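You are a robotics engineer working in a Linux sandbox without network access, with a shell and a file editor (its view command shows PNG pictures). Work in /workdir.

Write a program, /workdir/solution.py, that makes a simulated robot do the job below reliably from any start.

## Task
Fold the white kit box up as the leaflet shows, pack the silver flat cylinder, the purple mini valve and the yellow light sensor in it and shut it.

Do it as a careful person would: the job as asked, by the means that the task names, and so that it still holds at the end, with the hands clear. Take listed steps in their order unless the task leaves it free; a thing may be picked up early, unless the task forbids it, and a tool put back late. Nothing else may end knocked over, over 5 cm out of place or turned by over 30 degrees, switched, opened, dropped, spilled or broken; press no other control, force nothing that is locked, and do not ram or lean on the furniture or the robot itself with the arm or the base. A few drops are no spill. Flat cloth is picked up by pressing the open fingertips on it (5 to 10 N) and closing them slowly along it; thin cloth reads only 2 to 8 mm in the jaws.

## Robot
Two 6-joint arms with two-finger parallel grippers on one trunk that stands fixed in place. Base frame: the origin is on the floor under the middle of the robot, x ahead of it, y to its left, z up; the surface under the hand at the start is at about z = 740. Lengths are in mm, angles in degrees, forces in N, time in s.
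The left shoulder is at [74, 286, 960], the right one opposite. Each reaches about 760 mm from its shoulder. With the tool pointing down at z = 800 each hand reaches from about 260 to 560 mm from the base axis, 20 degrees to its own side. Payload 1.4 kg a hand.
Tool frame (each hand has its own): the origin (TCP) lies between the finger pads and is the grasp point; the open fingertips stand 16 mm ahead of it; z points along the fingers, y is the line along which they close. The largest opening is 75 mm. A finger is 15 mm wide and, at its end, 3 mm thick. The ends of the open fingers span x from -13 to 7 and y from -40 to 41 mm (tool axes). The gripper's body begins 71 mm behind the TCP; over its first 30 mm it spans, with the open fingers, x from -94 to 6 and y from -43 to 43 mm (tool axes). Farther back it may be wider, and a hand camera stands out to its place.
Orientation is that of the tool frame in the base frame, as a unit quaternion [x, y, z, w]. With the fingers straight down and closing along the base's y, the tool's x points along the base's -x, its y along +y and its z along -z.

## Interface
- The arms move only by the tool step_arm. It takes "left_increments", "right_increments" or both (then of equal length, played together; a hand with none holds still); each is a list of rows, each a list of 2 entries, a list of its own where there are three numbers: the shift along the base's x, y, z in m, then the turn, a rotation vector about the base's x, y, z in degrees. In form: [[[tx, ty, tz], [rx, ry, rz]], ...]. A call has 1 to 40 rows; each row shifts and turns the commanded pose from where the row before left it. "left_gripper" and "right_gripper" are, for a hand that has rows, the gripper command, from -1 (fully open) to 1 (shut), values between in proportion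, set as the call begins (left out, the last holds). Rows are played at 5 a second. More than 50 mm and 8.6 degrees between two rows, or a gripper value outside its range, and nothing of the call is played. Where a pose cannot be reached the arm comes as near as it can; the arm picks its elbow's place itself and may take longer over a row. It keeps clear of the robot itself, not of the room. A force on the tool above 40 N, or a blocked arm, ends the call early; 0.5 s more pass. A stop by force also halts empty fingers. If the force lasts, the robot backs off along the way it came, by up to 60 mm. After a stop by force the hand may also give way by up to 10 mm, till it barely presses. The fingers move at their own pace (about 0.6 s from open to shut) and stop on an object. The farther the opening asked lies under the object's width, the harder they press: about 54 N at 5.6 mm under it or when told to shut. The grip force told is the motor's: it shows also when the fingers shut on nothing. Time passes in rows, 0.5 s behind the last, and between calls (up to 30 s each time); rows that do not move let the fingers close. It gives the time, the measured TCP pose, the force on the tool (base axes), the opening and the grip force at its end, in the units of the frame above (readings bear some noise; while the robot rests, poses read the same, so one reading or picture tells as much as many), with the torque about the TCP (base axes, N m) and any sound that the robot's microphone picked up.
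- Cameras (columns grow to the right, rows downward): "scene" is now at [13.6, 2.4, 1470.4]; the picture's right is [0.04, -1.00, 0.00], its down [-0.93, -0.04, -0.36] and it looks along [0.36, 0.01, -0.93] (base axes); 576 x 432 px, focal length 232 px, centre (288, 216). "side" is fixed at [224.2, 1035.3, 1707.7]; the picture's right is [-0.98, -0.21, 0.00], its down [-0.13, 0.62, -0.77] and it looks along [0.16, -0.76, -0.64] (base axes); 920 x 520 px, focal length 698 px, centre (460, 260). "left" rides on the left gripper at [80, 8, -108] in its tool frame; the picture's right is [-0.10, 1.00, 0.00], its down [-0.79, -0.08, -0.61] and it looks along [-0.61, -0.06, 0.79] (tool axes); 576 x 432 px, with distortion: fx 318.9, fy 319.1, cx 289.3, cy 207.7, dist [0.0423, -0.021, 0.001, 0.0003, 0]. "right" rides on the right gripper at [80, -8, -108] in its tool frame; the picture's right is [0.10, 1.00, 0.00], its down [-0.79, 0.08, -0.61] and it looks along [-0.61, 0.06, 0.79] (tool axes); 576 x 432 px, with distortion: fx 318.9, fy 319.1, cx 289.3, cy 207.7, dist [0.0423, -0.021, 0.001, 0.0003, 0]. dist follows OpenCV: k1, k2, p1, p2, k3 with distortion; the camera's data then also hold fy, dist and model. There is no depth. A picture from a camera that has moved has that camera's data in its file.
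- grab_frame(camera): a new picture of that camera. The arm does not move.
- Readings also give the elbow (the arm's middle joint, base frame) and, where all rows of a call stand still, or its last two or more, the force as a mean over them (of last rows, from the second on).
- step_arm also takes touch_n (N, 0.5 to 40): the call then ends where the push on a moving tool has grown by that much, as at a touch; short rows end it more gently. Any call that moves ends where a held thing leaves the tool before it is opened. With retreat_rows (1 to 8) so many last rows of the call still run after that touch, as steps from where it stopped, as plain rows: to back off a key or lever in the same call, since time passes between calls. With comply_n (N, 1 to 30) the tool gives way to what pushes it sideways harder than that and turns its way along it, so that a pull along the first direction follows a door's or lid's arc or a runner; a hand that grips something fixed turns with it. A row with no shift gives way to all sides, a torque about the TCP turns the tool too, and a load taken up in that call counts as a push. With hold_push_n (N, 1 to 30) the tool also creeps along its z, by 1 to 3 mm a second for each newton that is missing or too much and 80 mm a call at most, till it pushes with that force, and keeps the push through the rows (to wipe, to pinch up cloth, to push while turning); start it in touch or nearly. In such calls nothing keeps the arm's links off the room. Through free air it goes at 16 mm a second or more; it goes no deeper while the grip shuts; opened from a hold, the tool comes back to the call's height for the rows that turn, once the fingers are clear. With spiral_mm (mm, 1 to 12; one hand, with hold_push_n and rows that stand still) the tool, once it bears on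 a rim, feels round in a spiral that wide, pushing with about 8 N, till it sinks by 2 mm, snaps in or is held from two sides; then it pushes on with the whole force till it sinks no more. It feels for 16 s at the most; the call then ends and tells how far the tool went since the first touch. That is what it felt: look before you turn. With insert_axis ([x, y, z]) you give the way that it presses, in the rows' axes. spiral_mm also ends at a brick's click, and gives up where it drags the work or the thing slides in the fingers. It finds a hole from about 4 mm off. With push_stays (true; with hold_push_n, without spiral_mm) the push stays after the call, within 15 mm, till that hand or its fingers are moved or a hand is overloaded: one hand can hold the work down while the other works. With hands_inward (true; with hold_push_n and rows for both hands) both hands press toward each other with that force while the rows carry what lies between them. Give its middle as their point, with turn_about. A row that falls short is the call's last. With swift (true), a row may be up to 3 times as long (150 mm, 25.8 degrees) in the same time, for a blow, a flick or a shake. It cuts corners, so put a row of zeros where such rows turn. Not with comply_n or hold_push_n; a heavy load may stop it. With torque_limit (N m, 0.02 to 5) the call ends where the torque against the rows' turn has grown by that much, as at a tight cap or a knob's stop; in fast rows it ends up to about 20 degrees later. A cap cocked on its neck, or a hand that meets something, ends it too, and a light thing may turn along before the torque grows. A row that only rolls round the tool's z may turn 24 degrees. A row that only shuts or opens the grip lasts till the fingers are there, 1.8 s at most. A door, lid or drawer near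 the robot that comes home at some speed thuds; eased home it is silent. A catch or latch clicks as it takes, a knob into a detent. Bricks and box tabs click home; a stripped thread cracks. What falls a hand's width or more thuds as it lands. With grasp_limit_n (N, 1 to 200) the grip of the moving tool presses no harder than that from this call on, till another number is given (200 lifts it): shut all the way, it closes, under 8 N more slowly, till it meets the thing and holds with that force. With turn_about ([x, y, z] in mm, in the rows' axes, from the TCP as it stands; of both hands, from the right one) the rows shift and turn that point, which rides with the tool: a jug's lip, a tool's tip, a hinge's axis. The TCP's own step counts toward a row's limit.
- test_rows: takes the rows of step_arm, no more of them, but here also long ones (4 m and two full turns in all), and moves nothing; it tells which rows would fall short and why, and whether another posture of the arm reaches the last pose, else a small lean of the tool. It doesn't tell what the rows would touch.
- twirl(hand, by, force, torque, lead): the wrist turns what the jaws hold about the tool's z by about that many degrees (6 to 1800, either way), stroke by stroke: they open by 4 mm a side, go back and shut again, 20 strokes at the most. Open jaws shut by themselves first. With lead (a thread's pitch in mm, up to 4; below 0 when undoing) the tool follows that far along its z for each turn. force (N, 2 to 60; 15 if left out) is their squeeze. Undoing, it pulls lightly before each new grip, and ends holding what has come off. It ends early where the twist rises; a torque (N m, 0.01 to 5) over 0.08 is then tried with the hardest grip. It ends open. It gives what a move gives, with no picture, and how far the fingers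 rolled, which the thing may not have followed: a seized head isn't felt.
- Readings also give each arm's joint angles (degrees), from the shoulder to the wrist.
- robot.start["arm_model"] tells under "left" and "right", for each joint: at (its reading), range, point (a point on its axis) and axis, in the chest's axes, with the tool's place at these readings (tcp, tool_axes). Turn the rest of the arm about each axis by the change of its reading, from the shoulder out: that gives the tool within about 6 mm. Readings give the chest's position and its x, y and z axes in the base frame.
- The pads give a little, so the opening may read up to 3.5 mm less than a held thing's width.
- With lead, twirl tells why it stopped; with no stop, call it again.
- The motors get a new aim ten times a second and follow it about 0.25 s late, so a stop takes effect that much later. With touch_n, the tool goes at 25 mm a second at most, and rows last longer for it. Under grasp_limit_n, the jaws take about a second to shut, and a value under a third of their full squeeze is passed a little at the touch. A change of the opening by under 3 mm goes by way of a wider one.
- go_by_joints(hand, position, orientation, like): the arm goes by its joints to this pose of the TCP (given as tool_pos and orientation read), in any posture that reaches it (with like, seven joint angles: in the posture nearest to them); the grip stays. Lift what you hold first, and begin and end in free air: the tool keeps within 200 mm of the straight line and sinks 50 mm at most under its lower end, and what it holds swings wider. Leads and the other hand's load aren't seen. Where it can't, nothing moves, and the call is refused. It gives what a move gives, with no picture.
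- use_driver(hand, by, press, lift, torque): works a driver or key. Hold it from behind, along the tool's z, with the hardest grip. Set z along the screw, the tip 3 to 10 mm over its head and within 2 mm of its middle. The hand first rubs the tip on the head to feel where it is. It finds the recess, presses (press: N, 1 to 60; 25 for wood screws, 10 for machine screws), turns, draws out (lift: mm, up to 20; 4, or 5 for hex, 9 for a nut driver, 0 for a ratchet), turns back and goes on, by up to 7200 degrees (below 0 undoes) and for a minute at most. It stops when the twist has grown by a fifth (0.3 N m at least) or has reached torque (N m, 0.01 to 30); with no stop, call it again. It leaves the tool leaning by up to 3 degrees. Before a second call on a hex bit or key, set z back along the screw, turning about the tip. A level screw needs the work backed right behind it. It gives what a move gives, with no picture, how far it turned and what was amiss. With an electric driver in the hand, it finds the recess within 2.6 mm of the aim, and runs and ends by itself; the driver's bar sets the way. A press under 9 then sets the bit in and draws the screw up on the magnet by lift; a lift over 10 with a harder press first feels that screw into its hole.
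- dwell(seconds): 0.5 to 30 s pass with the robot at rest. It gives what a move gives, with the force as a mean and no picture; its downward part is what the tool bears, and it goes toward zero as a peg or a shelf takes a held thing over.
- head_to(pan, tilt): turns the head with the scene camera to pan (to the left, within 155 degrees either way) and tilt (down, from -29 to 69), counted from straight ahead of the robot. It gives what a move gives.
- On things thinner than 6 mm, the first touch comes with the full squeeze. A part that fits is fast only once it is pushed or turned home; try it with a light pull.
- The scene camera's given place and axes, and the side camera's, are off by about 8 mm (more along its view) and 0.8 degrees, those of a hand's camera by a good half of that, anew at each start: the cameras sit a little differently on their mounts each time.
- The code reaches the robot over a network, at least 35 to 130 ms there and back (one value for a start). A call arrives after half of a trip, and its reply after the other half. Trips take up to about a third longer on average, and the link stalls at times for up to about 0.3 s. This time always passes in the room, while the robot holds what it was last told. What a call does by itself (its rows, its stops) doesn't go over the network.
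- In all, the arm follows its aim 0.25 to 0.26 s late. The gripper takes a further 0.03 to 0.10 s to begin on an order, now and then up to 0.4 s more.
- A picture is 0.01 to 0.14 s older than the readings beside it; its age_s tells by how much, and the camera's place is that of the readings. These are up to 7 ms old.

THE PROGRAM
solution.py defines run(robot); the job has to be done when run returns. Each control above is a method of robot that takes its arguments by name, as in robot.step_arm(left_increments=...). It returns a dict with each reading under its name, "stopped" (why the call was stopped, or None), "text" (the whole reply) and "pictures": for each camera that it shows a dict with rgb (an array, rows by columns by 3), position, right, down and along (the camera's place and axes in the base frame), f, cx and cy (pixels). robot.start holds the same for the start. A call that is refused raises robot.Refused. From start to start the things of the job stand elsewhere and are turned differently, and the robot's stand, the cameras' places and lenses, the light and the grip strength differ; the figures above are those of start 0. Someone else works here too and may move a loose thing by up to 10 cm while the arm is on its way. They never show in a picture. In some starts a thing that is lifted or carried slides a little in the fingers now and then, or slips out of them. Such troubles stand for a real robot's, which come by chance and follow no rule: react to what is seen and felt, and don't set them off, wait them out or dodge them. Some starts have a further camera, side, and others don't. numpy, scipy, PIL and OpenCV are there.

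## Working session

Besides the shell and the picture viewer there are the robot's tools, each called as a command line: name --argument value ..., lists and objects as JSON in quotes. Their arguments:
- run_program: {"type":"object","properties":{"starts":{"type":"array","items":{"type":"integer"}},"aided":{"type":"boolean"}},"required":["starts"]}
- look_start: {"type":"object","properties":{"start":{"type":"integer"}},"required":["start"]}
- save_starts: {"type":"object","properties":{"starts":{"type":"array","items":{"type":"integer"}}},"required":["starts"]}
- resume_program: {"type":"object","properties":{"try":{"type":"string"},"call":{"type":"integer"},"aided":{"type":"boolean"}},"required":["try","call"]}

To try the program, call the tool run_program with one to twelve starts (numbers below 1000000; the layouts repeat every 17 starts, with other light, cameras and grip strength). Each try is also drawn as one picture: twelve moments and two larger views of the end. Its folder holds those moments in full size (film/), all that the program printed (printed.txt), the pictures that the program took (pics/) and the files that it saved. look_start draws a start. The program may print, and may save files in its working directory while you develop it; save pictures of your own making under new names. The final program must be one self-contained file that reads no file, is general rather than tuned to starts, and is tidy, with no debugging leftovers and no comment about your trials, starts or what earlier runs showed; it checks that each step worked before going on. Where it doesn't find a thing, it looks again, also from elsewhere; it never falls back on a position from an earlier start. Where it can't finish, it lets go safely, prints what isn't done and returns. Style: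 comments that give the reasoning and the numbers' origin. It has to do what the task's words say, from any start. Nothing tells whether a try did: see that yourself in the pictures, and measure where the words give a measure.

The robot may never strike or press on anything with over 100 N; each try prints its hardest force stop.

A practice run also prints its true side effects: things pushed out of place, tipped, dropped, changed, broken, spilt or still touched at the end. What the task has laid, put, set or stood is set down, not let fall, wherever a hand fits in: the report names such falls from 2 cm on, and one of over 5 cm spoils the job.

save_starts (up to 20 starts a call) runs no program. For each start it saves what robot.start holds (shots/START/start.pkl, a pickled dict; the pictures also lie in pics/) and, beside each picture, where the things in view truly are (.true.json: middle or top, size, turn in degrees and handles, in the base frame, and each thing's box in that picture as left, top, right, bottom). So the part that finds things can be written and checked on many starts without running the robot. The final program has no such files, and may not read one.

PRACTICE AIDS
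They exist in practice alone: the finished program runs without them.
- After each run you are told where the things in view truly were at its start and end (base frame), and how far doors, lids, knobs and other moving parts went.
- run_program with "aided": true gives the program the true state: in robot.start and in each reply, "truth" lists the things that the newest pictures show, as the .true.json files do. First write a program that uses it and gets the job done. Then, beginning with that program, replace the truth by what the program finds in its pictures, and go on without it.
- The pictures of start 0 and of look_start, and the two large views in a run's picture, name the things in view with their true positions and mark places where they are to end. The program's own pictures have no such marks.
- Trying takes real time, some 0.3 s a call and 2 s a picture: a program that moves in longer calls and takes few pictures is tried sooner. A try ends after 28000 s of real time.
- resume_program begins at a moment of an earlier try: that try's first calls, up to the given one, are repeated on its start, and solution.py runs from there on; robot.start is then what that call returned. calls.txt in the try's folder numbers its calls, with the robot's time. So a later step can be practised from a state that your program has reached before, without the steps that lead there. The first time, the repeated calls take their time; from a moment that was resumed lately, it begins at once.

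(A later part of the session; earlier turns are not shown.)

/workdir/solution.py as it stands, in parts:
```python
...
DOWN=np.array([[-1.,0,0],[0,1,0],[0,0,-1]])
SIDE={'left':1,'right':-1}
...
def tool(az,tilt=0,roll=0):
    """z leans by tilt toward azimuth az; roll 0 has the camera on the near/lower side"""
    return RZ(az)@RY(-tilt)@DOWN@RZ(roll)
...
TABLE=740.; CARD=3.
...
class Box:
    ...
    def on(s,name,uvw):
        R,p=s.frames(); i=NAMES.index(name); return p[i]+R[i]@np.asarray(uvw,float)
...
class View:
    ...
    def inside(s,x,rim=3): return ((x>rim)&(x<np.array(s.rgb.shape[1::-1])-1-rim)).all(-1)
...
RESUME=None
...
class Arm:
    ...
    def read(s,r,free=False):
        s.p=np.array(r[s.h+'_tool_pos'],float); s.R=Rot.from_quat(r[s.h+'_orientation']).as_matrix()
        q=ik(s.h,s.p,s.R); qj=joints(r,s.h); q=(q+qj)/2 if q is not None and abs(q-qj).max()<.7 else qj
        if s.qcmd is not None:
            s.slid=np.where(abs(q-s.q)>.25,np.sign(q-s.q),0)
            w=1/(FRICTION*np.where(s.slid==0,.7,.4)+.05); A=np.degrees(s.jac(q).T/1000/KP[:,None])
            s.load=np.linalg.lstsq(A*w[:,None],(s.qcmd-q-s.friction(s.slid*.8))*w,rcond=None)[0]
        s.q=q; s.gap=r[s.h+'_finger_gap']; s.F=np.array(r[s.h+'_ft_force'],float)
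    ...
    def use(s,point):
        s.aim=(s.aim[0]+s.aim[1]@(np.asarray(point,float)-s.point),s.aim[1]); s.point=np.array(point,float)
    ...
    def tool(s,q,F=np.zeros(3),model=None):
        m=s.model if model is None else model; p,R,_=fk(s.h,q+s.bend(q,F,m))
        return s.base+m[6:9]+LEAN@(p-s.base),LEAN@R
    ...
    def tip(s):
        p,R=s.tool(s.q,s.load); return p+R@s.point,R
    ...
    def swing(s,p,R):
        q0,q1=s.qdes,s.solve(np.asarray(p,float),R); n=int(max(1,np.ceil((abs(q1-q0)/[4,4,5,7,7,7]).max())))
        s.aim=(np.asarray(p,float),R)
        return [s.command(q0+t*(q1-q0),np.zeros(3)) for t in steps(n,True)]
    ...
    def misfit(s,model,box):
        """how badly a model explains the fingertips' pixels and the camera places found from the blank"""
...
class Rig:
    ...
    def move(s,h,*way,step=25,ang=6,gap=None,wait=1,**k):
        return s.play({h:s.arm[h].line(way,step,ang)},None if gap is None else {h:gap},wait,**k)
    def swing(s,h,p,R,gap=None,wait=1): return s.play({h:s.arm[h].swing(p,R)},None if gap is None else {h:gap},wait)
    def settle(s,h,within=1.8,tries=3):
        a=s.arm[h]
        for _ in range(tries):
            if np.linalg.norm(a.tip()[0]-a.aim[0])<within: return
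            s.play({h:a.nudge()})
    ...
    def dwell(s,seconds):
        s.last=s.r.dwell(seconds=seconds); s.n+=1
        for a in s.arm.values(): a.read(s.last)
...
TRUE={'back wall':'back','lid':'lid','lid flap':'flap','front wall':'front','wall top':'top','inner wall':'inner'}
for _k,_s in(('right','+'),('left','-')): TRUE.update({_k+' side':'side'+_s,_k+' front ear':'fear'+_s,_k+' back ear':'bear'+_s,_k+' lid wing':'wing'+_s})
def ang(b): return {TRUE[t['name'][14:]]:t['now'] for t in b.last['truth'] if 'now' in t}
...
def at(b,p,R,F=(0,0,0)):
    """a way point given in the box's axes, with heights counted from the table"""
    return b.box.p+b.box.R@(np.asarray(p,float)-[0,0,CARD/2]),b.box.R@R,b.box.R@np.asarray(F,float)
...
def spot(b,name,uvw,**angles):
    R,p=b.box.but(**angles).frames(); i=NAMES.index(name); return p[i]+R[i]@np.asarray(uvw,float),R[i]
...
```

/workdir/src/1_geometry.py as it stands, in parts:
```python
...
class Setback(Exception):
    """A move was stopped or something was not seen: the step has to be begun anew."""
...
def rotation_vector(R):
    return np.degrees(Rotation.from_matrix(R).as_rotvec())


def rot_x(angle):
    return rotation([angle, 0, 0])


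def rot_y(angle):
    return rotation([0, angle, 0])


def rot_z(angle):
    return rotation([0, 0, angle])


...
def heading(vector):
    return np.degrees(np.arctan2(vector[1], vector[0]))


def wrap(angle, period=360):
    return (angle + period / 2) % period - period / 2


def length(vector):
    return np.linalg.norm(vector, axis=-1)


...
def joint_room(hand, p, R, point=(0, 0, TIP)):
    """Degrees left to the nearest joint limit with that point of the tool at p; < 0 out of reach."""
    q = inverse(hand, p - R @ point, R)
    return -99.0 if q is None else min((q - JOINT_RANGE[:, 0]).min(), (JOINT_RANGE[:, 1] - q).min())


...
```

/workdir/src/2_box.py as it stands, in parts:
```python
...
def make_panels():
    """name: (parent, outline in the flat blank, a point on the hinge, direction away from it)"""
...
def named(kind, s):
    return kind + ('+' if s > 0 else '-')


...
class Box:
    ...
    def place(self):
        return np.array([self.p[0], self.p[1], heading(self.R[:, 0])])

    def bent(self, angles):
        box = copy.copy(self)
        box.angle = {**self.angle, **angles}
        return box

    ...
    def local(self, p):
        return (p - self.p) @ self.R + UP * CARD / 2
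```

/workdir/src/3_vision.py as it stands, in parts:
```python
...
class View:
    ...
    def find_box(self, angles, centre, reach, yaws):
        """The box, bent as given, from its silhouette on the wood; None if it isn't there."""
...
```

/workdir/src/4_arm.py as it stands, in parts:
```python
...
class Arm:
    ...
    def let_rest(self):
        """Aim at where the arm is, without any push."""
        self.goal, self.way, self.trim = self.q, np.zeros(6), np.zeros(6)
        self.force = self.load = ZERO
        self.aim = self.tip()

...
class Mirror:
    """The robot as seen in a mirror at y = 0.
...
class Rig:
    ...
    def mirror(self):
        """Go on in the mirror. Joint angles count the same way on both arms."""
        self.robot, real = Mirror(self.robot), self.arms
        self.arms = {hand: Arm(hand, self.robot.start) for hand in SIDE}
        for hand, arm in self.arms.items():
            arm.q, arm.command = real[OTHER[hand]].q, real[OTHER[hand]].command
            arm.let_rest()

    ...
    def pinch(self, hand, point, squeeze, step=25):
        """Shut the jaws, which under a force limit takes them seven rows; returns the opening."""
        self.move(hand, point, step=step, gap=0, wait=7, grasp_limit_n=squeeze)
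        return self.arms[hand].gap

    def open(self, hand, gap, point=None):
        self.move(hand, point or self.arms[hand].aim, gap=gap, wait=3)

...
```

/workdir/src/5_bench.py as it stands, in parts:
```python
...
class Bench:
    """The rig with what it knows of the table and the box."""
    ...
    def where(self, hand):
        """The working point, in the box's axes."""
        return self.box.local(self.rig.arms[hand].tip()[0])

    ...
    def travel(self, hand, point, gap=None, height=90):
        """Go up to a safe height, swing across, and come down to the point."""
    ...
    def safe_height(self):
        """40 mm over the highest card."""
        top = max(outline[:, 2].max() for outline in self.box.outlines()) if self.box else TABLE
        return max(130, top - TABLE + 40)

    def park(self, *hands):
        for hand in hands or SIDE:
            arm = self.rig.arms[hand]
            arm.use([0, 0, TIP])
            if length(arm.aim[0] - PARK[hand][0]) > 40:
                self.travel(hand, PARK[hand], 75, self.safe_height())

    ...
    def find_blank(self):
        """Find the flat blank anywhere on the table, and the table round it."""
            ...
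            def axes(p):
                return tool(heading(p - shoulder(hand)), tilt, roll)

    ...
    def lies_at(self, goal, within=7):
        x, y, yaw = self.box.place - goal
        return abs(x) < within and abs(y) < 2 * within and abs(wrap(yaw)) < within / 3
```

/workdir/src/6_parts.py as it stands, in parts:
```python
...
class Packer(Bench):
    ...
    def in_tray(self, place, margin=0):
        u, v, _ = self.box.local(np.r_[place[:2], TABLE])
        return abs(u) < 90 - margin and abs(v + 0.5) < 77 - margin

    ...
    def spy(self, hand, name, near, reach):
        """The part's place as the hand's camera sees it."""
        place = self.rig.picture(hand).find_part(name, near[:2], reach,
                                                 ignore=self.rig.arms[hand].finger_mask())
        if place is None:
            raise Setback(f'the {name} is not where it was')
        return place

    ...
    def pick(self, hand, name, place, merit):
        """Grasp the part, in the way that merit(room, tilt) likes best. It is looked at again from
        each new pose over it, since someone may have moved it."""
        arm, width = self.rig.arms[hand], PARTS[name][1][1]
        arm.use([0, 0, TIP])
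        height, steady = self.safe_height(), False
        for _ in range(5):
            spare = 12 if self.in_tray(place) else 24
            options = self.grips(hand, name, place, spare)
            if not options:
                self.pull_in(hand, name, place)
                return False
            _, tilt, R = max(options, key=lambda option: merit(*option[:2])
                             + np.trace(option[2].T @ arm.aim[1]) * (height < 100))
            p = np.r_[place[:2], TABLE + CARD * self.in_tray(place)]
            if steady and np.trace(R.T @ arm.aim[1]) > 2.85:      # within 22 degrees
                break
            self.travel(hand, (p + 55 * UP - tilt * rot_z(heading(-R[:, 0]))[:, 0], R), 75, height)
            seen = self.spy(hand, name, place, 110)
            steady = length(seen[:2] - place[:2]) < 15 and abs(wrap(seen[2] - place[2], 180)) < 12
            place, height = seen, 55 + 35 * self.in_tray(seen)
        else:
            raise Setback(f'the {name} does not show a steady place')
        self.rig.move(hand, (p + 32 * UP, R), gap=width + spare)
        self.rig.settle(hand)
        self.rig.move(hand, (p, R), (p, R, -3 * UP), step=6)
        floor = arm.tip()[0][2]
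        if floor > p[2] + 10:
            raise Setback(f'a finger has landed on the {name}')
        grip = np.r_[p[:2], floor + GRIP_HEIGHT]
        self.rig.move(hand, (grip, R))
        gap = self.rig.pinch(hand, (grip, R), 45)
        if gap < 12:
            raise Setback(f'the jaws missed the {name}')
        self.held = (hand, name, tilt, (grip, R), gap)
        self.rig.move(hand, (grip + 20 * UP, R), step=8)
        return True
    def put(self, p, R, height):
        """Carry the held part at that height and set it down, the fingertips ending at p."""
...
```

```bash
cd /workdir && python3 - <<'E'
p='src/6_parts.py'; s=open(p).read()
s=s.replace("""        height, steady = self.safe_height(), False
        for _ in range(5):
""","""        steady = False
        for looks in range(5):
""").replace("""arm.aim[1]) * (height < 100))""","""arm.aim[1]) * (looks > 0))""")
s=s.replace("""            if steady and np.trace(R.T @ arm.aim[1]) > 2.85:      # within 22 degrees
                break
""","""            turn = length(rotation_vector(R.T @ arm.aim[1]))
            if steady and turn < 22:
                break
            height = 55 if looks and turn < 45 and not self.in_tray(place) else self.safe_height()
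""").replace("place, height = seen, 55 + 35 * self.in_tray(seen)","place = seen")
open(p,'w').write(s)
E
cat > src/7_fold.py <<'E'
# ---------------------------------------------------------------------------------------------
# Folding
# ---------------------------------------------------------------------------------------------
# Way points are in the box's axes; the hinges' and edges' numbers are those of make_panels().
# Angles to fold to follow from how this card springs back: folded to 40, 90 or 150 degrees it
# comes to rest at about 13, 45 or 80, and 15 s of holding add another 9.

def polar(angle):
    """Along and across a panel that has risen by angle about a hinge along v."""
    return np.array([cos(angle), 0, sin(angle)]), np.array([-sin(angle), 0, cos(angle)])


def inner_wall(angles, r=48.1):
    """The point r along the inner wall at these angles of front, top and inner, with the wall's
    direction and its normal."""
    total = np.cumsum(angles)
    ways = np.c_[0 * total, -cos(total), sin(total)]
    return np.array([-10, -81.5, 1.5]) + [48, 6.9, r] @ ways, ways[2], np.cross(ways[2], [1, 0, 0])


class Job(Packer):
    """Each step returns whether it is seen to have worked, and may be called again if not."""

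    def expect(self, angles):
        self.box = self.box.bent(angles)

    def overhangs(self):
        return self.box.p[0] - 140 < self.table.edge + 2

    def over_side(self, s, v, guesses):
        """Bring the right hand's outer finger over a side's edge, look, and return its axes.

        The hand leans outward a little so that the inner finger stays off the card, and toward
        the lid so that its wrist stays clear of the other arm.
        """
        R = rot_y(8 if s > 0 else -6) @ tool(90, 20)
        self.rig.arms['right'].use([4, s * 28, TIP + 1])
        self.travel('right', self.at([149 * s, v, 85], R), 56, 85)
        self.look('right', *[{named('side', s): angle} for angle in guesses])
        return R

    def loosen_side(self, s):
        """Break the side's crease, so that its edge stands off the table.

        A fingertip can't lift the short, stiff side while it lies flat. So the left hand pins the
        side, and the right one lifts the whole blank by its opposite edge, a lever five times as long.
        """
        rig, name, M = self.rig, named('side', s), np.array([-s, 1, 1])
        self.pin('left', 116 * s, 5, tool(-70 if s > 0 else -90, 30), 20)
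        R = self.over_side(-s, -20, [self.box.angle[named('side', -s)]])
        offset = ZERO

        def to(p, force=ZERO):
            return self.at(M * p + offset, R, M * force)

        def arc(angle, press, lift):
            along, across = polar(angle)
            return to([-91.5, -20, 0] + 231.5 * along, lift * across - press * along)

        rig.move('right', to([150, -20, 22]))
        rig.settle('right')
        # A flat edge is only caught with the fingertip pressed on the table beside it.
        down = -UP * (self.box.angle[named('side', -s)] < 6)
        rig.move('right', to([148, -20, 2] + 3 * down), to([148, -20, 2] + 2 * down, 4 * down), step=5)
        rig.move('right', to([139, -20, 2] + 2 * down, [-3, 0, 0] + 3 * down),
                 to([139, -20, 2] + 2 * down, [-6, 0, 0] + 2 * down), step=4)
        offset = np.clip(self.where('right') - M * [140, -20, 0], -6, 6) * [1, 1, 0]
        rig.move('right', arc(2, 6, 0.4), arc(5, 6, 1), step=5)
        rig.move('right', *[arc(a, 6, 1.5) for a in np.linspace(10, 40, 5)], step=12)
        rig.move('right', *[arc(a, 4, 0) for a in np.linspace(32, 10, 4)], arc(7, 2, 0), step=20)
        offset = ZERO
        rig.move('right', to([152, -20, 25]), to([150, -20, 85]), to([120, -130, 110]))
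        self.rise('left', 80)
        self.travel('left', self.at([0, 160, 110], tool(-80, 30)))
        self.over_side(s, -45, (0, 14))
        self.travel('right', self.at([0, -150, 110], R))
        return self.box.angle[name] > 6

    def fold_side(self, s):
        """The pad carries the edge up, then pushes the wall in as far as the ears' roots allow."""
        rig, name, M = self.rig, named('side', s), np.array([s, 1, 1])
        self.pin('left', -15, 45, rot_x(-30) @ DOWN, 22)
        upright = self.over_side(s, -45, [self.box.angle[name]])
        start = self.box.angle[name]

        def to(p, force=ZERO, lean=0):
            return self.at(M * p, rot_y(s * lean) @ upright, M * force)

        def edge(angle, press, lift):
            along, across = polar(angle)
            return to([91.5, -45, -6.5] + 48.5 * along - 1.5 * across, lift * across - press * along)

        def face(angle, r, push, lean=0):
            along, across = polar(angle)
            return to([91.5, -45, 1.5] + r * along - 1.5 * across, push * across, lean)

        rig.move('right', to([149, -45, 22]))
        rig.settle('right')
        if start < 6:       # a flat side that overhangs the table: the pad grips it by friction
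            rig.move('right', to([148, -45, -3], -2 * UP), step=5)
            rig.move('right', to([138, -45, -3], [-3, 0, -2]), to([138, -45, -3], [-8, 0, -1]), step=4)
            rig.move('right', edge(8, 8, 2.5), edge(15, 7, 3.5), edge(23, 5, 4), step=4)
        elif start < 25:
            rig.move('right', to([148, -45, 1]), step=5)
            rig.move('right', to([138, -45, 1], [-1, 0, 0]), to([138, -45, 2], [-5, 0, 0]), step=4)
            rig.move('right', edge(20, 4, 2), step=6)
        rise = [edge(*each) for each in ((32, 3, 4), (45, 2, 4.5), (60, 1, 4.5), (75, 0, 4.5), (90, 0, 4.2))]
        rig.move('right', *rise[int(np.clip((start - 25) / 15, 0, 4)):], step=6)
        rig.move('right', face(110, 39, 4), face(130, 38, 4.5, 5), face(145, 38, 9, 8), step=6)
        rig.dwell(20)
        rig.move('right', face(120, 42, 2, 5), face(95, 42, 0), face(70, 46, 0), step=10)
        self.rise('right', 85)
        # The ears' roots bear on the flat walls in the overfold and are left splayed out.
        self.expect({named(ear, s): -12 for ear in ('front ear', 'back ear')})
        return self.look('right', {name: 87}, {name: 65}, {name: 40}, {name: start})[name] > 80

    def fold_ear(self, hand, s):
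        """Pinch the ear and wind it in with the wrist; a push would only tip the soft side over."""
        rig, t = self.rig, SIDE[hand]
        name, side, M = named('back ear' if t > 0 else 'front ear', s), named('side', s), np.array([s, t, 1])
        if self.pins.get(OTHER[hand]) != (-30, -106 * t):
            self.rise(OTHER[hand], 100)
            self.travel(hand, self.at([-30, 190 * t, 125], tool(-30 * t, 10)), height=100)
        self.pin(OTHER[hand], -30, -106 * t, rot_x(25 * t) @ DOWN, 15)
        rig.arms[hand].use([0, 0, TIP])

        def to(angle, z=35, wrist=None):
            def along(a):
                return M * [-sin(a), cos(a), 0]
            hinge = M * [91.5 + 40 * cos(self.box.angle[side]), 78.3, z]
            # High over the far ear the hand has to lean to be in reach.
            R = tool(heading(-s * along(angle if wrist is None else wrist)), max(z - 60, 0) / 3 * (s > 0))
            return self.at(hinge + (42 if s > 0 else 36) * along(angle), R)

        # The wrist's roll doesn't span the whole fold, so it may start askew and draw the ear round.
        start = self.box.angle[name]
        wrist = next((a for a in np.arange(start, start + 70, 3)
                      if joint_room(hand, *to(start, 95, a)[:2]) > 10), start + 70)
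        self.travel(hand, to(start, 95, wrist), 36)
        start = self.look(hand, {name: start, side: self.box.angle[side]})[name]
        rig.move(hand, to(start, 62, wrist))
        rig.settle(hand)
        rig.move(hand, to(start, 35, wrist), step=10)
        if self.where(hand)[2] > 44:
            raise Setback(f'a finger has landed on the {name}')
        rig.pinch(hand, to(wrist), 20)
        rig.move(hand, *[to(a) for a in np.linspace(wrist, 155, 13)[1:]], turn=7)
        rig.dwell(14)
        rig.move(hand, *[to(a) for a in np.linspace(155, 90, 6)[1:]], turn=7)
        rig.open(hand, 36)
        rig.move(hand, to(90, 60), to(90, 95))
        # An ear short of square would stand in the way of its wall.
        return self.look(hand, *[{name: a, side: self.box.angle[side]} for a in (90, 72, 45, start)])[name] > 84

    def pin_for_front(self):
        if self.pins.get('left') != (0, 62):
            self.rise('left', 100)
            self.travel('right', self.at([0, -190, 130], rot_x(30) @ DOWN), height=100)
        self.pin('left', 0, 62, tool(-90, 34), 22)

    def loosen_front(self):
        """Lift the inner wall's free end by friction, so that the front wall stays off the table."""
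        rig, R, offset = self.rig, rot_x(45) @ DOWN, ZERO
        self.pin_for_front()
        rig.arms['right'].use([1, -10, TIP])

        def to(v, z, force=ZERO):
            return self.at([-10, v, z], R, force)

        def arc(angle, press, lift):
            p, along, across = inner_wall([angle, 0, 0])
            return self.at(p + offset, R, lift * across - press * along)

        self.travel('right', to(-195, 90), 20)
        self.look('right')
        rig.move('right', to(-195, 22))
        rig.settle('right')
        rig.move('right', to(-194, 1), to(-194, 2, -4 * UP), step=5)
        rig.move('right', to(-184, 2, [0, 3, -3]), to(-184, 2, [0, 8, -2]), step=4)
        offset = np.clip(self.where('right') - [-10, -184.5, 0], -6, 6) * [1, 1, 0]
        rig.move('right', arc(4, 8, 0.5), arc(10, 8, 1.5), step=5)
        rig.move('right', arc(20, 8, 2), arc(30, 7, 2), arc(45, 6, 2), step=8)
        rig.move('right', arc(35, 3, 1), arc(22, 1, 0), step=10)
        rig.move('right', to(-198, 35), to(-195, 90))
        return self.look('right', {'front': 14}, {'front': 0})['front'] > 7

    def raise_front(self):
        """With a finger under it, bring the front wall up against the ears and bend its top over."""
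        rig, start = self.rig, self.box.angle['front']
        self.pin_for_front()
        rig.arms['right'].use([1, -10, TIP])

        def edge(angles, lean, push, short=0):
            p, _, across = inner_wall(angles)
            R = rot_x(lean) @ DOWN
            return self.at(p - 1.5 * across + R @ [0, -short, 11], R, push * across)

        def face(angles, push):
            p, _, across = inner_wall(angles, 37)
            return self.at(p - 1.5 * across, rot_x(10) @ DOWN, push * across)

        self.travel('right', self.at([-10, -198, 35 + start], rot_x(45) @ DOWN), 20, 60)
        rig.move('right', edge([start, 0, 0], 40, 0, 8), step=8)
        rig.move('right', edge([start, 0, 0], 40, 0), edge([30, 6, 6], 32, 2), edge([45, 7, 7], 25, 2),
                 edge([60, 7, 7], 18, 2), edge([75, 7, 7], 10, 2), face([90, 7, 7], 2.2), step=8)
        rig.move('right', face([90, 20, 14], 3.5), face([90, 35, 25], 4), face([90, 50, 40], 4.5), step=6)
        rig.dwell(5)
        rig.move('right', face([90, 35, 25], 2), face([80, 25, 20], 1), face([60, 20, 15], 0),
                 face([40, 15, 10], 0), step=12)
        self.rise('right', 115)
        return self.look_at_front()['front'] > 35

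    def look_at_front(self):
        self.rig.arms['right'].use([0, 0, TIP])
        self.travel('right', self.at([-10, -165, 130], rot_x(15) @ DOWN), 55, 115)
        return self.look('right', *[dict(zip(('front', 'top', 'inner'), angles)) for angles in (
            (14, 0, 0), (35, 10, 8), (52, 24, 18), (62, 36, 34), (68, 45, 55), (90, 76, 103))])

    def roll_front(self):
        """Roll the inner wall over the ears, and push its tabs into the floor's slots."""
        rig, arm = self.rig, self.rig.arms['right']
        self.pin_for_front()
        start = [self.box.angle[name] for name in ('front', 'top', 'inner')]

        def face(angles, lean, push, short=0, up=0):
            p, _, across = inner_wall(angles, 37)
            return self.at(p - (1.5 + short + 5 * abs(across[1])) * across + up * UP,
                           rot_x(lean) @ DOWN, push * across)

        if start[2] < 80:
            # The inner finger lays the inner wall level; the outer one comes down outside the front.
            arm.use([1, 27.5, TIP])
            self.travel('right', face(start, 10, 0, 12, 35), 55, 115)
            rig.move('right', face(start, 10, 0, 10))
            rig.move('right', face(start, 10, 0), face([72, 30, 22], 10, 1), face([90, 36, 28], 8, 2), step=8)
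            rig.move('right', face([90, 45, 35], 4, 3.5), face([90, 55, 45], 0, 4.5), step=6)
            # The jaws narrow as they sink, which wipes the inner wall down and back.
            for gap, z, push in ((44, 35, 5), (30, 20, 9), (30, 10, 7)):
                arm.use([1, -gap / 2, TIP])
                rig.move('right', self.at([-10, -85, z], DOWN, -push * UP), gap=gap, step=4, wait=2,
                         grasp_limit_n=200)
            arm.use([1, -5, TIP])
            rig.pinch('right', self.at([-10, -85, 10], DOWN, -UP), 40, step=4)
            rig.open('right', 30, self.at([-10, -88, 12]))
            arm.use([1, 0, TIP])
        else:
            arm.use([1, 0, TIP])
            self.travel('right', self.at([-10, -78, 85]), 30)
        # The tabs now stand on their slots' rims. A light pinch lets the wall slide down into them.
        self.expect({'front': 90, 'top': 82, 'inner': 98})
        for squeeze in (12, 20):
            rig.move('right', self.at([-10, -80, 24]), gap=20)
            rig.settle('right')
            if rig.pinch('right', self.at([-10, -80, 24]), squeeze) < 5:
                break
            rig.move('right', self.at([-10, -80, 14], DOWN, -squeeze * UP), step=4)
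            rig.move('right', arm.tip())
            if rig.clicks >= 2:
                break
        rig.open('right', 24)
        self.rise('right', 100)
        return self.look_at_front()['inner'] > 80 and rig.clicks >= 2

    def shift_tray(self):
        """Slide the tray by its front wall to where the left hand reaches both of the lid's wings."""
        rig = self.rig
        if self.lies_at(self.lid_place, 9):
            return True
        self.travel('left', self.at([0, 250, 130], rot_x(-45) @ DOWN), height=100)
        rig.arms['right'].use([1, 0, TIP])
        self.travel('right', self.at([-10, -78, 85]), 30)
        self.look('right')
        rig.move('right', self.at([-10, -78, 26]))
        if rig.pinch('right', self.at([-10, -78, 26]), 25) < 5:
            raise Setback('the jaws missed the front wall')
        self.box = Box(*self.lid_place, self.box.angle)
        rig.move('right', self.at([-10, -78, 26]), step=12, turn=3)
        rig.settle('right')
        rig.open('right', 30)
        rig.move('right', self.at([-10, -78, 85]))
        self.look('right')
        return self.lies_at(self.lid_place, 9)

    def pin_for_lid(self):
        self.pin('right', 0, -30, tool(90, 20), 20)

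    def look_at_lid(self, *guesses):
        """The scene camera sees the whole lid, of which the working hand sees only an edge."""
        return self.look('scene', *[{**{name: self.box.angle[name] for name in ('back', 'lid', 'flap')},
                                     **guess} for guess in guesses or [{}]])

    def loosen_lid(self):
        """Lift the flap's free end by friction, so that it stays off the table."""
        rig, R, offset = self.rig, rot_x(-45) @ DOWN, ZERO
        self.pin_for_lid()
        rig.arms['left'].use([1, 12, TIP])

        def to(v, z, force=ZERO):
            return self.at([30, v, z] + offset, R, force)

        def arc(angle, press, lift):
            along, across = (way[[1, 0, 2]] for way in polar(angle))
            # The long strip bows as it rises, which shortens its chord.
            _, v, z = [0, 81.5, 1.5] + (242 - angle**2 / 250) * along
            return to(v, z, lift * across - press * along)

        self.travel('left', to(335, 90), 24)
        self.look('left')
        rig.move('left', to(335, 22))
        rig.settle('left')
        rig.move('left', to(331, 1), to(331, 2, -2 * UP), step=5)
        rig.move('left', to(323, 2, [0, -1, -1.5]), to(323, 2, [0, -3, -1.5]), to(323, 2, [0, -5, -1]), step=2)
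        offset = np.clip(self.where('left') - [30, 323.5, 0], -6, 6) * [1, 1, 0]
        rig.move('left', arc(2, 5, 0.5), arc(5, 4.5, 1), step=5)
        rig.move('left', arc(12, 4, 1), arc(22, 3.5, 1), arc(32, 3.5, 1), step=12)
        rig.move('left', arc(22, 3, 0.5), arc(12, 2, 0), step=15)
        offset = ZERO
        rig.move('left', to(350, 45), to(345, 100))
        self.look('left', {'lid': 9}, {'lid': 0})
        return self.flap_height() > 15

    def flap_height(self):
        return self.box.spot('flap', [0, 323.5, 0])[0][2] - TABLE

    def raise_lid(self):
        """Take the flap between the fingers and bring the back wall up square with the lid on it."""
        rig, arm = self.rig, self.rig.arms['left']
        self.pin_for_lid()
        arm.use([1, 20, TIP])
        start = np.array([self.box.angle[name] for name in ('back', 'lid', 'flap')])

        def on_flap(angles, v, w=0):
            return self.box.bent(dict(zip(('back', 'lid', 'flap'), angles))).spot('flap', [25, v, w])

        def under(angles, short=0):
            R = self.box.R @ rot_x(-50) @ DOWN
            return on_flap(angles, 323.5, -1.5)[0] + 17 * R[:, 2] + short * self.box.R[:, 1], R

        def held(*angles, short=0, pull=0):
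            p, R = on_flap(angles, 303.5 + short)
            return p, R @ END_ON, pull * R[:, 1]

        self.travel('left', under(start, 40), 40, 60)
        rig.move('left', under(start), step=10)
        rig.move('left', *[under(start + t * ([20, 22, 0] - start)) for t in (0.33, 0.67, 1)], step=12)
        arm.use([0, 0, TIP])
        rig.pinch('left', held(20, 22, 0), 40, step=4)
        # A slight pull keeps the strip taut, so that it is the back wall's crease that gives.
        rig.move('left', held(35, 18, -8, pull=2), held(50, 18, -15, pull=2), step=12)
        rig.move('left', *[held(*angles, pull=2) for angles in (
            (60, 18, -22), (70, 18, -30), (80, 19, -38), (91, 22, -48))], step=15)
        rig.move('left', held(80, 20, -38), held(70, 18, -30), held(55, 16, -24), held(42, 14, -18), step=20)
        rig.open('left', 30)
        rig.move('left', held(42, 14, -18, short=60))
        return self.look_at_lid(*[{'back': back, 'lid': 11, 'flap': -17 * (back > 10)}
                                  for back in (42, 35, 28, 20, 0)])['back'] > 22

    def fold_wing(self, s):
        """Pinch the wing from its outer end and wind it in with the wrist, like an ear."""
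        rig, name = self.rig, named('wing', s)
        self.pin_for_lid()
        rig.arms['left'].use([0, 0, TIP])

        def to(angle, short=0, wrist=None):
            p = self.box.bent({name: angle}).spot(name, [119 * s, 251.7 + short, 0])[0]
            R = self.box.bent({name: angle if wrist is None else wrist}).spot(name, ZERO)[1]
            return p, R @ END_ON @ rot_z(90 - 90 * s)

        # Square on the near wing, the gripper's body would meet the robot's plate.
        start = self.box.angle[name]
        wrist = next((a for a in np.arange(max(start, 15 - 15 * s), start + 60, 3)
                      if joint_room('left', *to(start, 45, a)) > 6), start + 60)
        p, R = to(start, 55, wrist)
        self.travel('left', (p + [40, 0, 50], R), 44, 150)
        rig.move('left', (p, R), to(start, 25, wrist))
        rig.settle('left')
        rig.move('left', to(start, 0, wrist), step=10)
        rig.pinch('left', to(wrist), 40)
        rig.move('left', *[to(a) for a in np.linspace(wrist, 152, 13)[1:]], turn=7)
        rig.dwell(20)
        rig.move('left', *[to(a) for a in np.linspace(152, 90, 6)[1:]], turn=7)
        rig.open('left', 25)
        rig.move('left', to(90, 110))
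        # Only a square wing finds its way in between the sides.
        return self.look_at_lid(*[{name: a} for a in (90, 70, 45, start)])[name] > 78

    def fold_flap(self):
        """Fold the flap only a little past square: its spring is what will keep the lid shut."""
        rig = self.rig
        self.pin_for_lid()
        rig.arms['left'].use([0, 0, TIP])
        start, back = self.box.angle['flap'], self.box.angle['back']

        def to(flap, back, short=0):
            p, R = self.box.bent({'flap': flap, 'back': back}).spot('flap', [-10, 303.5 + short, 0])
            return p, R @ rot_z(18) @ END_ON    # askew, to keep the wrist within its range

        self.travel('left', to(start, back, 55), 44, 150)
        rig.move('left', to(start, back, 35))
        rig.settle('left')
        rig.move('left', to(start, back), step=10)
        rig.pinch('left', to(start, back), 40)
        # The lid is let down meanwhile, or the hand would end up over the other one.
        rig.move('left', *[to(a, np.interp(a, [30, 98], [back, 12]))
                           for a in np.linspace(start, 98, 12)[1:]], turn=7)
        rig.dwell(5)
        rig.move('left', *[to(*each) for each in np.linspace([98, 12], [55, 28], 5)[1:]], turn=7)
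        rig.open('left', 30)
        rig.move('left', to(55, 28, 45))
        self.park('left')
        return self.look_at_lid(*[{'back': b, 'flap': f} for b, f in (
            (28, 52), (22, 52), (34, 52), (28, 25), (back, start))])['flap'] > 35

    def push_lid(self):
        """Push the lid over from behind until the wings have entered and the flap hangs over the
        front wall. The right hand holds the front wall down until the flap needs its place."""
        rig = self.rig
        self.pin('right', -10, -74, rot_y(-15) @ rot_x(42) @ DOWN, 10, 48)
        rig.arms['left'].use([1, 0, TIP])
        start = self.box.angle['back'], self.box.angle['lid']

        def to(back, lid, r, push=0, short=0):
            p, R = self.box.bent({'back': back, 'lid': lid}).spot('lid', [0, 129.6 + r, -3.5 - short])
            pitch = np.interp(back + lid, [35, 60, 115, 152], [8, 20, 40, 50])
            return p, self.box.R @ rot_x(pitch - 90) @ DOWN, push * R[:, 2]

        p, R, _ = to(*start, 110, short=15)
        self.travel('left', (p - 110 * R[:, 2] + 70 * UP, R), 0, 150)
        rig.move('left', (p - 90 * R[:, 2], R), (p, R))
        rig.settle('left')
        way = ((45, 14, 97, 1.3), (55, 16, 90, 1.5), (65, 17, 82, 1.7), (78, 20, 76, 2), (90, 24, 75, 2.3))
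        rig.move('left', to(*start, 110), *[to(*each) for each in way if sum(each[:2]) > sum(start)], step=12)
        rig.move('left', to(90, 32, 76, 2.7), to(90, 40, 77, 3), to(90, 48, 78, 3), to(90, 54, 78, 3), step=6)
        p, R = rig.arms['right'].aim
        self.pins.pop('right')
        rig.move('right', (p, R), (p + self.box.R @ [0, -40, 25], R), (p + self.box.R @ [0, -60, 70], R))
        rig.move('left', to(90, 62, 78, 3), step=5)
        self.expect({'back': 90, 'lid': 62})

    def shut(self):
        """Tuck the flap in behind the front wall and press the lid level."""
        rig, right, left = self.rig, self.rig.arms['right'], self.rig.arms['left']
        self.push_lid()
        offset = ZERO

        def to(v, z, push=0, press=0, lean=0):
            return self.at([0, v, z] + offset, rot_x(lean) @ DOWN, [0, push, -press])

        # The right hand's inner finger takes over the lid, with the outer one before the flap.
        right.use([1, -30, TIP])
        rig.swing('right', to(-105, 160), 60)
        rig.move('right', to(-101, 125, lean=4))
        rig.settle('right')
        rig.move('right', to(-99, 102, 0, 1.3, 4), step=6)
        # The left fingers stand behind the back wall, or the light box would slide off the push.
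        p, R = left.aim
        left.use([-5, 0, TIP])
        rig.move('left', left.aim, (p + self.box.R @ [0, 50, 25], R), (self.at([0, 120, 90])[0], R))
        R = tool(-90, 41)
        rig.swing('left', self.at([0, 120, 50], R), 50)
        for v, z, step in ((96, 16, 25), (88, 11, 4)):
            rig.move('left', self.at([0, v, z], R), step=step)
            rig.settle('left')
        rig.move('left', self.at([0, 88, 7.5], R, -4 * UP), self.at([0, 88, 7.5], R, [0, -2, -15]), step=4)
        offset = np.array([0, np.clip(self.where('left')[1] - 88, -4, 4), 0])
        # The outer pad folds the flap back until it lies flat on it, its edge over the opening.
        rig.move('right', to(-90, 95, 0, 1.3, 4), to(-85, 89, 0.5, 1.4, 4), step=5)
        rig.move('right', to(-78, 87, 4, 2.2, 3), to(-70, 85, 7, 2.8, 2), to(-61, 84, 9, 3.3), step=3)
        # The pads don't slide on card, so hand, flap and lid turn as one about the lid's hinge.
        hinge, (p, R) = self.at([0, 86, 49.5])[0], right.aim
        turn = self.box.R @ rot_x(np.degrees((self.where('right')[2] - 60) / 140)) @ self.box.R.T
        p = np.r_[p[:2], right.tip()[0][2]]
        rig.move('right', (hinge + turn @ (p - hinge), turn @ R, turn @ right.force), step=3, turn=1.5)
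        # The flap's edge is inside. The outer finger lets go, and the inner one presses on.
        right.use([1, 30, TIP])
        p, R = right.tip()
        right.use([1, 37.5, TIP])
        right.aim = (p + 7.5 * R[:, 1], R)
        rig.move('right', (p, R, -2.4 * UP), gap=75, step=2, wait=3)
        R = self.box.R @ rot_x(-3) @ DOWN
        rig.move('right', (p, R, -3 * UP), turn=3)
        for push in (6, 9, 12, 15):
            rig.move('right', (np.r_[p[:2], TABLE + 51], R, -push * UP), step=3)
            if self.where('right')[2] < 52:
                break
        self.rise('right', 120)
        self.rise('left', 120)
        self.expect({'lid': 90, 'flap': 90})
        self.park()
        rig.dwell(5)
        return self.look_at_lid({}, *[dict(zip(('back', 'lid', 'flap'), angles)) for angles in (
            (88, 75, 95), (60, 40, 65), (50, 30, 60), (40, 25, 60))])['lid'] > 84

    def choose_places(self):
        edge = self.table.edge
        x = np.clip(edge + 115, 356, 385) if edge > 228 else max(360, edge + 157)
        self.work_place, self.lid_place = np.array([x, -55, 0.0]), np.array([400, -103, 16.0])

    def steps(self):
        """(what is to be done, the step, its arguments, how often it may be tried)"""
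        yield 'finding the blank', self.begin, (), 2
        yield 'calibrating the arms', self.calibrate, (self.first_sights,), 3
        self.choose_places()
        yield 'clearing the way', self.clear_the_way, (), 12
        yield 'sliding the blank into reach', self.slide, (self.work_place,), 5
        yield 'calibrating the arms', self.calibrate, (self.working_sights,), 3
        for s in (1,) if self.overhangs() else (-1, 1):
            yield 'folding the sides up', self.loosen_side, (s,), 3
        for s in (1, -1):
            yield 'folding the sides up', self.fold_side, (s,), 3
        for hand, s in (('right', -1), ('right', 1), ('left', 1), ('left', -1)):
            yield 'folding the ears in', self.fold_ear, (hand, s), 3
        yield 'folding the front wall up', self.loosen_front, (), 4
        yield 'folding the front wall up', self.raise_front, (), 3
        yield 'locking the inner wall', self.roll_front, (), 4
        yield 'raising the lid', self.shift_tray, (), 3
        yield 'raising the lid', self.loosen_lid, (), 4
        yield 'raising the lid', self.raise_lid, (), 3
        for s in (1, -1):
            yield 'folding the wings in', self.fold_wing, (s,), 3
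        yield 'folding the flap in', self.fold_flap, (), 3
        for name in PARTS:
            yield f'packing the {name}', self.pack, (name,), 8
        yield 'shutting the lid', self.shut, (), 4

    def begin(self):
        self.find_blank()
        if abs(self.box.place[2]) > 90:
            self.rig.mirror()
            self.head = None
            self.box = None
            self.find_blank()
        return True

    def let_go(self):
        """Free both hands without pulling on the card, and take them away."""
        rig = self.rig
        for arm in rig.arms.values():
            arm.let_rest()
        if self.held:
            hand, _, _, (p, R), gap = self.held
            if abs(rig.arms[hand].gap - gap) < 8:
                self.put(p, R, self.safe_height())
            self.held = None
        self.pins.clear()
        for hand, arm in rig.arms.items():
            p, R = arm.aim
            if p[2] < TABLE + self.safe_height():
                rig.open(hand, min(arm.gap + 16, 75))
                back = next((d for d in (55, 35, 15) if joint_room(hand, p - d * R[:, 2], R, arm.point) > 1), 0)
                rig.move(hand, (p - back * R[:, 2], R), step=12)
        self.park()

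    def attempt(self, step, arguments, tries):
        upset = False
        for _ in range(tries):
            try:
                if upset:
                    self.let_go()
                    if self.box:
                        self.find_box()
                    upset = False
                if step(*arguments):
                    return True
            except Setback as setback:
                print(f'Beginning the step anew: {setback}.')
                upset = True
        return False


END_ON = np.array([[-1, 0, 0], [0, 0, -1], [0, -1, 0.0]])   # fingers toward -v, astride the card


def run(robot):
    job = Job(robot)
    for what, *step in job.steps():
        if not job.attempt(*step):
            print(f'Not done: {what}, and all that comes after it.')
            break
    for _ in range(3):
        try:
            return job.let_go()
        except Setback as setback:
            print(f'The hands are not clear yet: {setback}.')
E
cat > hooks.py <<'E'


# ============ development hooks ============
import base64, inspect, pickle, traceback, builtins, re
np.set_printoptions(precision=1, suppress=True, linewidth=250)
_log = open('log.txt', 'w')
def print(*a):
    _log.write(re.sub(r'\[ +', '[', re.sub(' +', ' ', ' '.join(str(x) for x in a))) + '\n'); _log.flush()
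TRUE = {'back wall': 'back', 'lid': 'lid', 'lid flap': 'flap', 'front wall': 'front', 'wall top': 'top', 'inner wall': 'inner'}
for _k, _s in (('right', '+'), ('left', '-')):
    TRUE.update({_k + ' side': 'side' + _s, _k + ' front ear': 'front ear' + _s, _k + ' back ear': 'back ear' + _s, _k + ' lid wing': 'wing' + _s})
class Spy:
    def __init__(s, robot, n=0): s.r, s.n, s.start, s.Refused, s.truth, s.last = robot, n, robot.start, robot.Refused, {}, None
    def __getattr__(s, name):
        def call(**k):
            r = getattr(s.r, name)(**k); s.n += 1; s.last = r; s.truth = {t['name']: t for t in r.get('truth') or []}; return r
        return call
class D: job = spy = None; pics = []; told = {}; depth = 0
def truth():
    m = isinstance(D.job.rig.robot, Mirror); out = {}
    for n, t in D.spy.truth.items():
        if 'now' in t:
            k = TRUE.get(n[14:])
            if k: out[k.translate(str.maketrans('+-', '-+')) if m else k] = round(t['now'])
        elif n == 'white kit box' or n in PARTS:
            x, y, z = t['centre']; yaw = t['yaw']
            if m: y, yaw = -y, wrap(180 - yaw)
            out['box' if n[0] == 'w' else n.split()[-1]] = (round(x), round(y), round(yaw), round(z - 740)) + (('tilt', t['tilt']) if t.get('tilt') else ())
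    return out
def news():
    t = truth(); ch = {k: v for k, v in t.items() if k not in D.told or (v != D.told[k] if isinstance(v, tuple) else abs(v - D.told[k]) > 1)}; D.told.update(ch)
    return ' '.join(f"{k.replace(' ', '_')}={str(v).replace(' ', '')}" for k, v in ch.items())
def caller():
    f = inspect.currentframe().f_back.f_back; names = []
    while f:
        if f.f_code.co_name in dir(Job) and f.f_code.co_name not in ('attempt',) and not f.f_code.co_name.startswith('_'): names.append((f.f_code.co_name, f.f_lineno))
        f = f.f_back
    return '/'.join(n for n, _ in names[::-1][:2]) + (f':{names[-1][1]}' if names else '')
_play = Rig.play
def play(s, plans, *a, **k):
    try: _play(s, plans, *a, **k)
    finally:
        j = D.job; out = []
        for h in plans:
            arm = s.arms[h]; p = arm.tip()[0]; R = j.box.R if j.box else np.eye(3)
            out.append(f"{h[0]}{np.round(j.box.local(p) if j.box else p).astype(int)} e{np.round((p - arm.aim[0]) @ R).astype(int)} F{np.round(arm.load @ R).astype(int)} g{arm.gap:.0f}")
        known = ('stops so far', 'time', 'left_', 'right_', 'chest', 'head pan', 'left joints allow', 'right joints allow')
        extra = [l[:200] for l in D.spy.last['text'].split('\n') if l and not l.startswith(known)] if D.spy.last else []
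        print(' ', D.spy.n, caller(), *out, news(), *(['NOTE', extra] if extra else []))
Rig.play = play
_picture = Rig.picture
def picture(s, camera):
    v = _picture(s, camera); j = D.job; real = list(D.spy.last['pictures'].values())[0]
    pic = s.robot.picture(real) if isinstance(s.robot, Mirror) else real
    D.pics.append(dict(n=D.spy.n, cam=camera, tag=caller(), pic={**pic, 'rgb': cv2.imencode('.png', np.ascontiguousarray(pic['rgb']))[1]}, view=v, truth=truth(), box=j.box and (j.box.place, dict(j.box.angle))))
    return v
Rig.picture = picture
_look = Bench.look
def look(s, camera, *g):
    before = s.box.place
    try: return _look(s, camera, *g)
    finally:
        t = truth(); h = sorted({n for x in g for n in x}); D.pics[-1].update(guesses=g, result=(s.box.place, dict(s.box.angle)))
        print(' ', D.spy.n, 'LOOK', camera, 'd', s.box.place - before, 'err', s.box.place - t['box'][:3] if 'box' in t else '?', *[f'{n}={s.box.angle[n]:.0f}({t.get(n)})' for n in h], D.fit, news())
Bench.look = look
_fit = View.fit
def fit(s, *a, **k):
    f = _fit(s, *a, **k)
    if getattr(D, 'fitview', None) is not s or f.support > D.best: D.fitview, D.best, D.fit = s, f.support, f'{len(f.hits)}/{len(f.sought)}'
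    return f
View.fit = fit
_part = View.find_part
def find_part(s, name, *a, **k):
    p = _part(s, name, *a, **k); print(' ', D.spy.n, 'PART', name, p, truth().get(name.split()[-1])); return p
View.find_part = find_part
_adjust = Bench.adjust
def adjust(s):
    _adjust(s); z = np.hstack([a.misfit(a.errors, s.lies) for a in s.rig.arms.values()]); print(' ', D.spy.n, 'SIGHT', D.fit, 'chi', round((z**2).sum()), len(z), s.box.place, news())
Bench.adjust = adjust
CLASSES = {c.__name__: c for c in (Job, Rig, Arm, Box, Table, View, Mirror)}
def freeze(x):
    if isinstance(x, Spy): return ('@spy',)
    if isinstance(x, type): return None
    if isinstance(x, Mirror): return ('@mirror',)
    if isinstance(x, View): return ('@', 'View', {k: v for k, v in x.__dict__.items() if k in ('p', 'R', 'focal', 'centre', 'distortion')})
    if type(x).__name__ in CLASSES: return ('@', type(x).__name__, freeze(x.__dict__))
    if isinstance(x, dict): return {k: freeze(v) for k, v in x.items()}
    if isinstance(x, np.ndarray) and x.size > 50000 and x.dtype == np.float32: return np.uint8(np.clip(x, 0, 255))
    return x
def thaw(x):
    if isinstance(x, tuple) and x and isinstance(x[0], str):
        if x[0] == '@spy': return D.spy
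        if x[0] == '@mirror': m = Mirror.__new__(Mirror); m.robot = D.spy; return m
        if x[0] == '@': o = CLASSES[x[1]].__new__(CLASSES[x[1]]); o.__dict__ = thaw(x[2]); return o
    if isinstance(x, dict): return {k: thaw(v) for k, v in x.items()}
    if isinstance(x, np.ndarray) and x.size > 50000 and x.dtype == np.uint8: return np.float32(x)
    return x
import zlib
def run(robot):
    skip = 0
    if RESUME:
        skip, n, state = pickle.loads(zlib.decompress(base64.b64decode(RESUME))); D.spy = Spy(robot, n); D.job = thaw(state); D.job.rig.refused = robot.Refused
    else: D.spy = Spy(robot); D.job = Job(D.spy)
    job = D.job; count = [0]; real = Job.attempt
    def attempt(s, step, arguments, tries):
        k = count[0]; count[0] += 1
        if k < skip: return True
        if k >= STOP_AT: return False
        open(f'ck_{k}.pkl', 'wb').write(zlib.compress(pickle.dumps((k, D.spy.n, freeze(job)))))
        name = step.__name__ + str([a for a in arguments if isinstance(a, (str, int))] or '')
        def logged(*a):
            print('STEP', k, name, 'call', D.spy.n); ok = step(*a); print('DONE' if ok else 'FAILED', k, name); return ok
        return real(s, logged, arguments, tries)
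    Job.attempt = attempt
    try: _run(robot, job)
    except Exception: print(traceback.format_exc())
    finally:
        for e in D.pics: v = e.pop('view'); e['pose'] = (v.p, v.R, v.pivot)
        pickle.dump(D.pics, open('log.pkl', 'wb')); print('END', D.spy.n, truth())
E
cat > build <<'E'
#!/bin/bash
# build [dev [stop_at [run_dir step]]]
cd /workdir
if [ "$1" != dev ]; then cat src/[1-9]*.py > solution.py
else ( cat src/[1-9]*.py | sed 's/^def run(robot):/def _run(robot, job):/; /^    job = Job(robot)$/d'; cat hooks.py; echo "STOP_AT = ${2:-99}"
  if [ -n "$3" ]; then echo "RESUME = '$(base64 -w0 runs/$3/ck_$4.pkl)'"; grep -m1 "^STEP $4 " runs/$3/log.txt >&2; else echo "RESUME = None"; fi ) > solution.py
fi
python3 -m py_compile solution.py && python3 -m pyflakes solution.py 2>/dev/null | head
E
chmod +x build; ./build dev; wc -l src/*; python3 -c "import pyflakes" 
```

```text
  163 src/1_geometry.py
  147 src/2_box.py
  258 src/3_vision.py
  339 src/4_arm.py
  271 src/5_bench.py
  225 src/6_parts.py
  584 src/7_fold.py
 1987 totalTraceback (most recent call last):
  File "<string>", line 1, in <module>
    import pyflakes
ModuleNotFoundError: No module named 'pyflakes'
```

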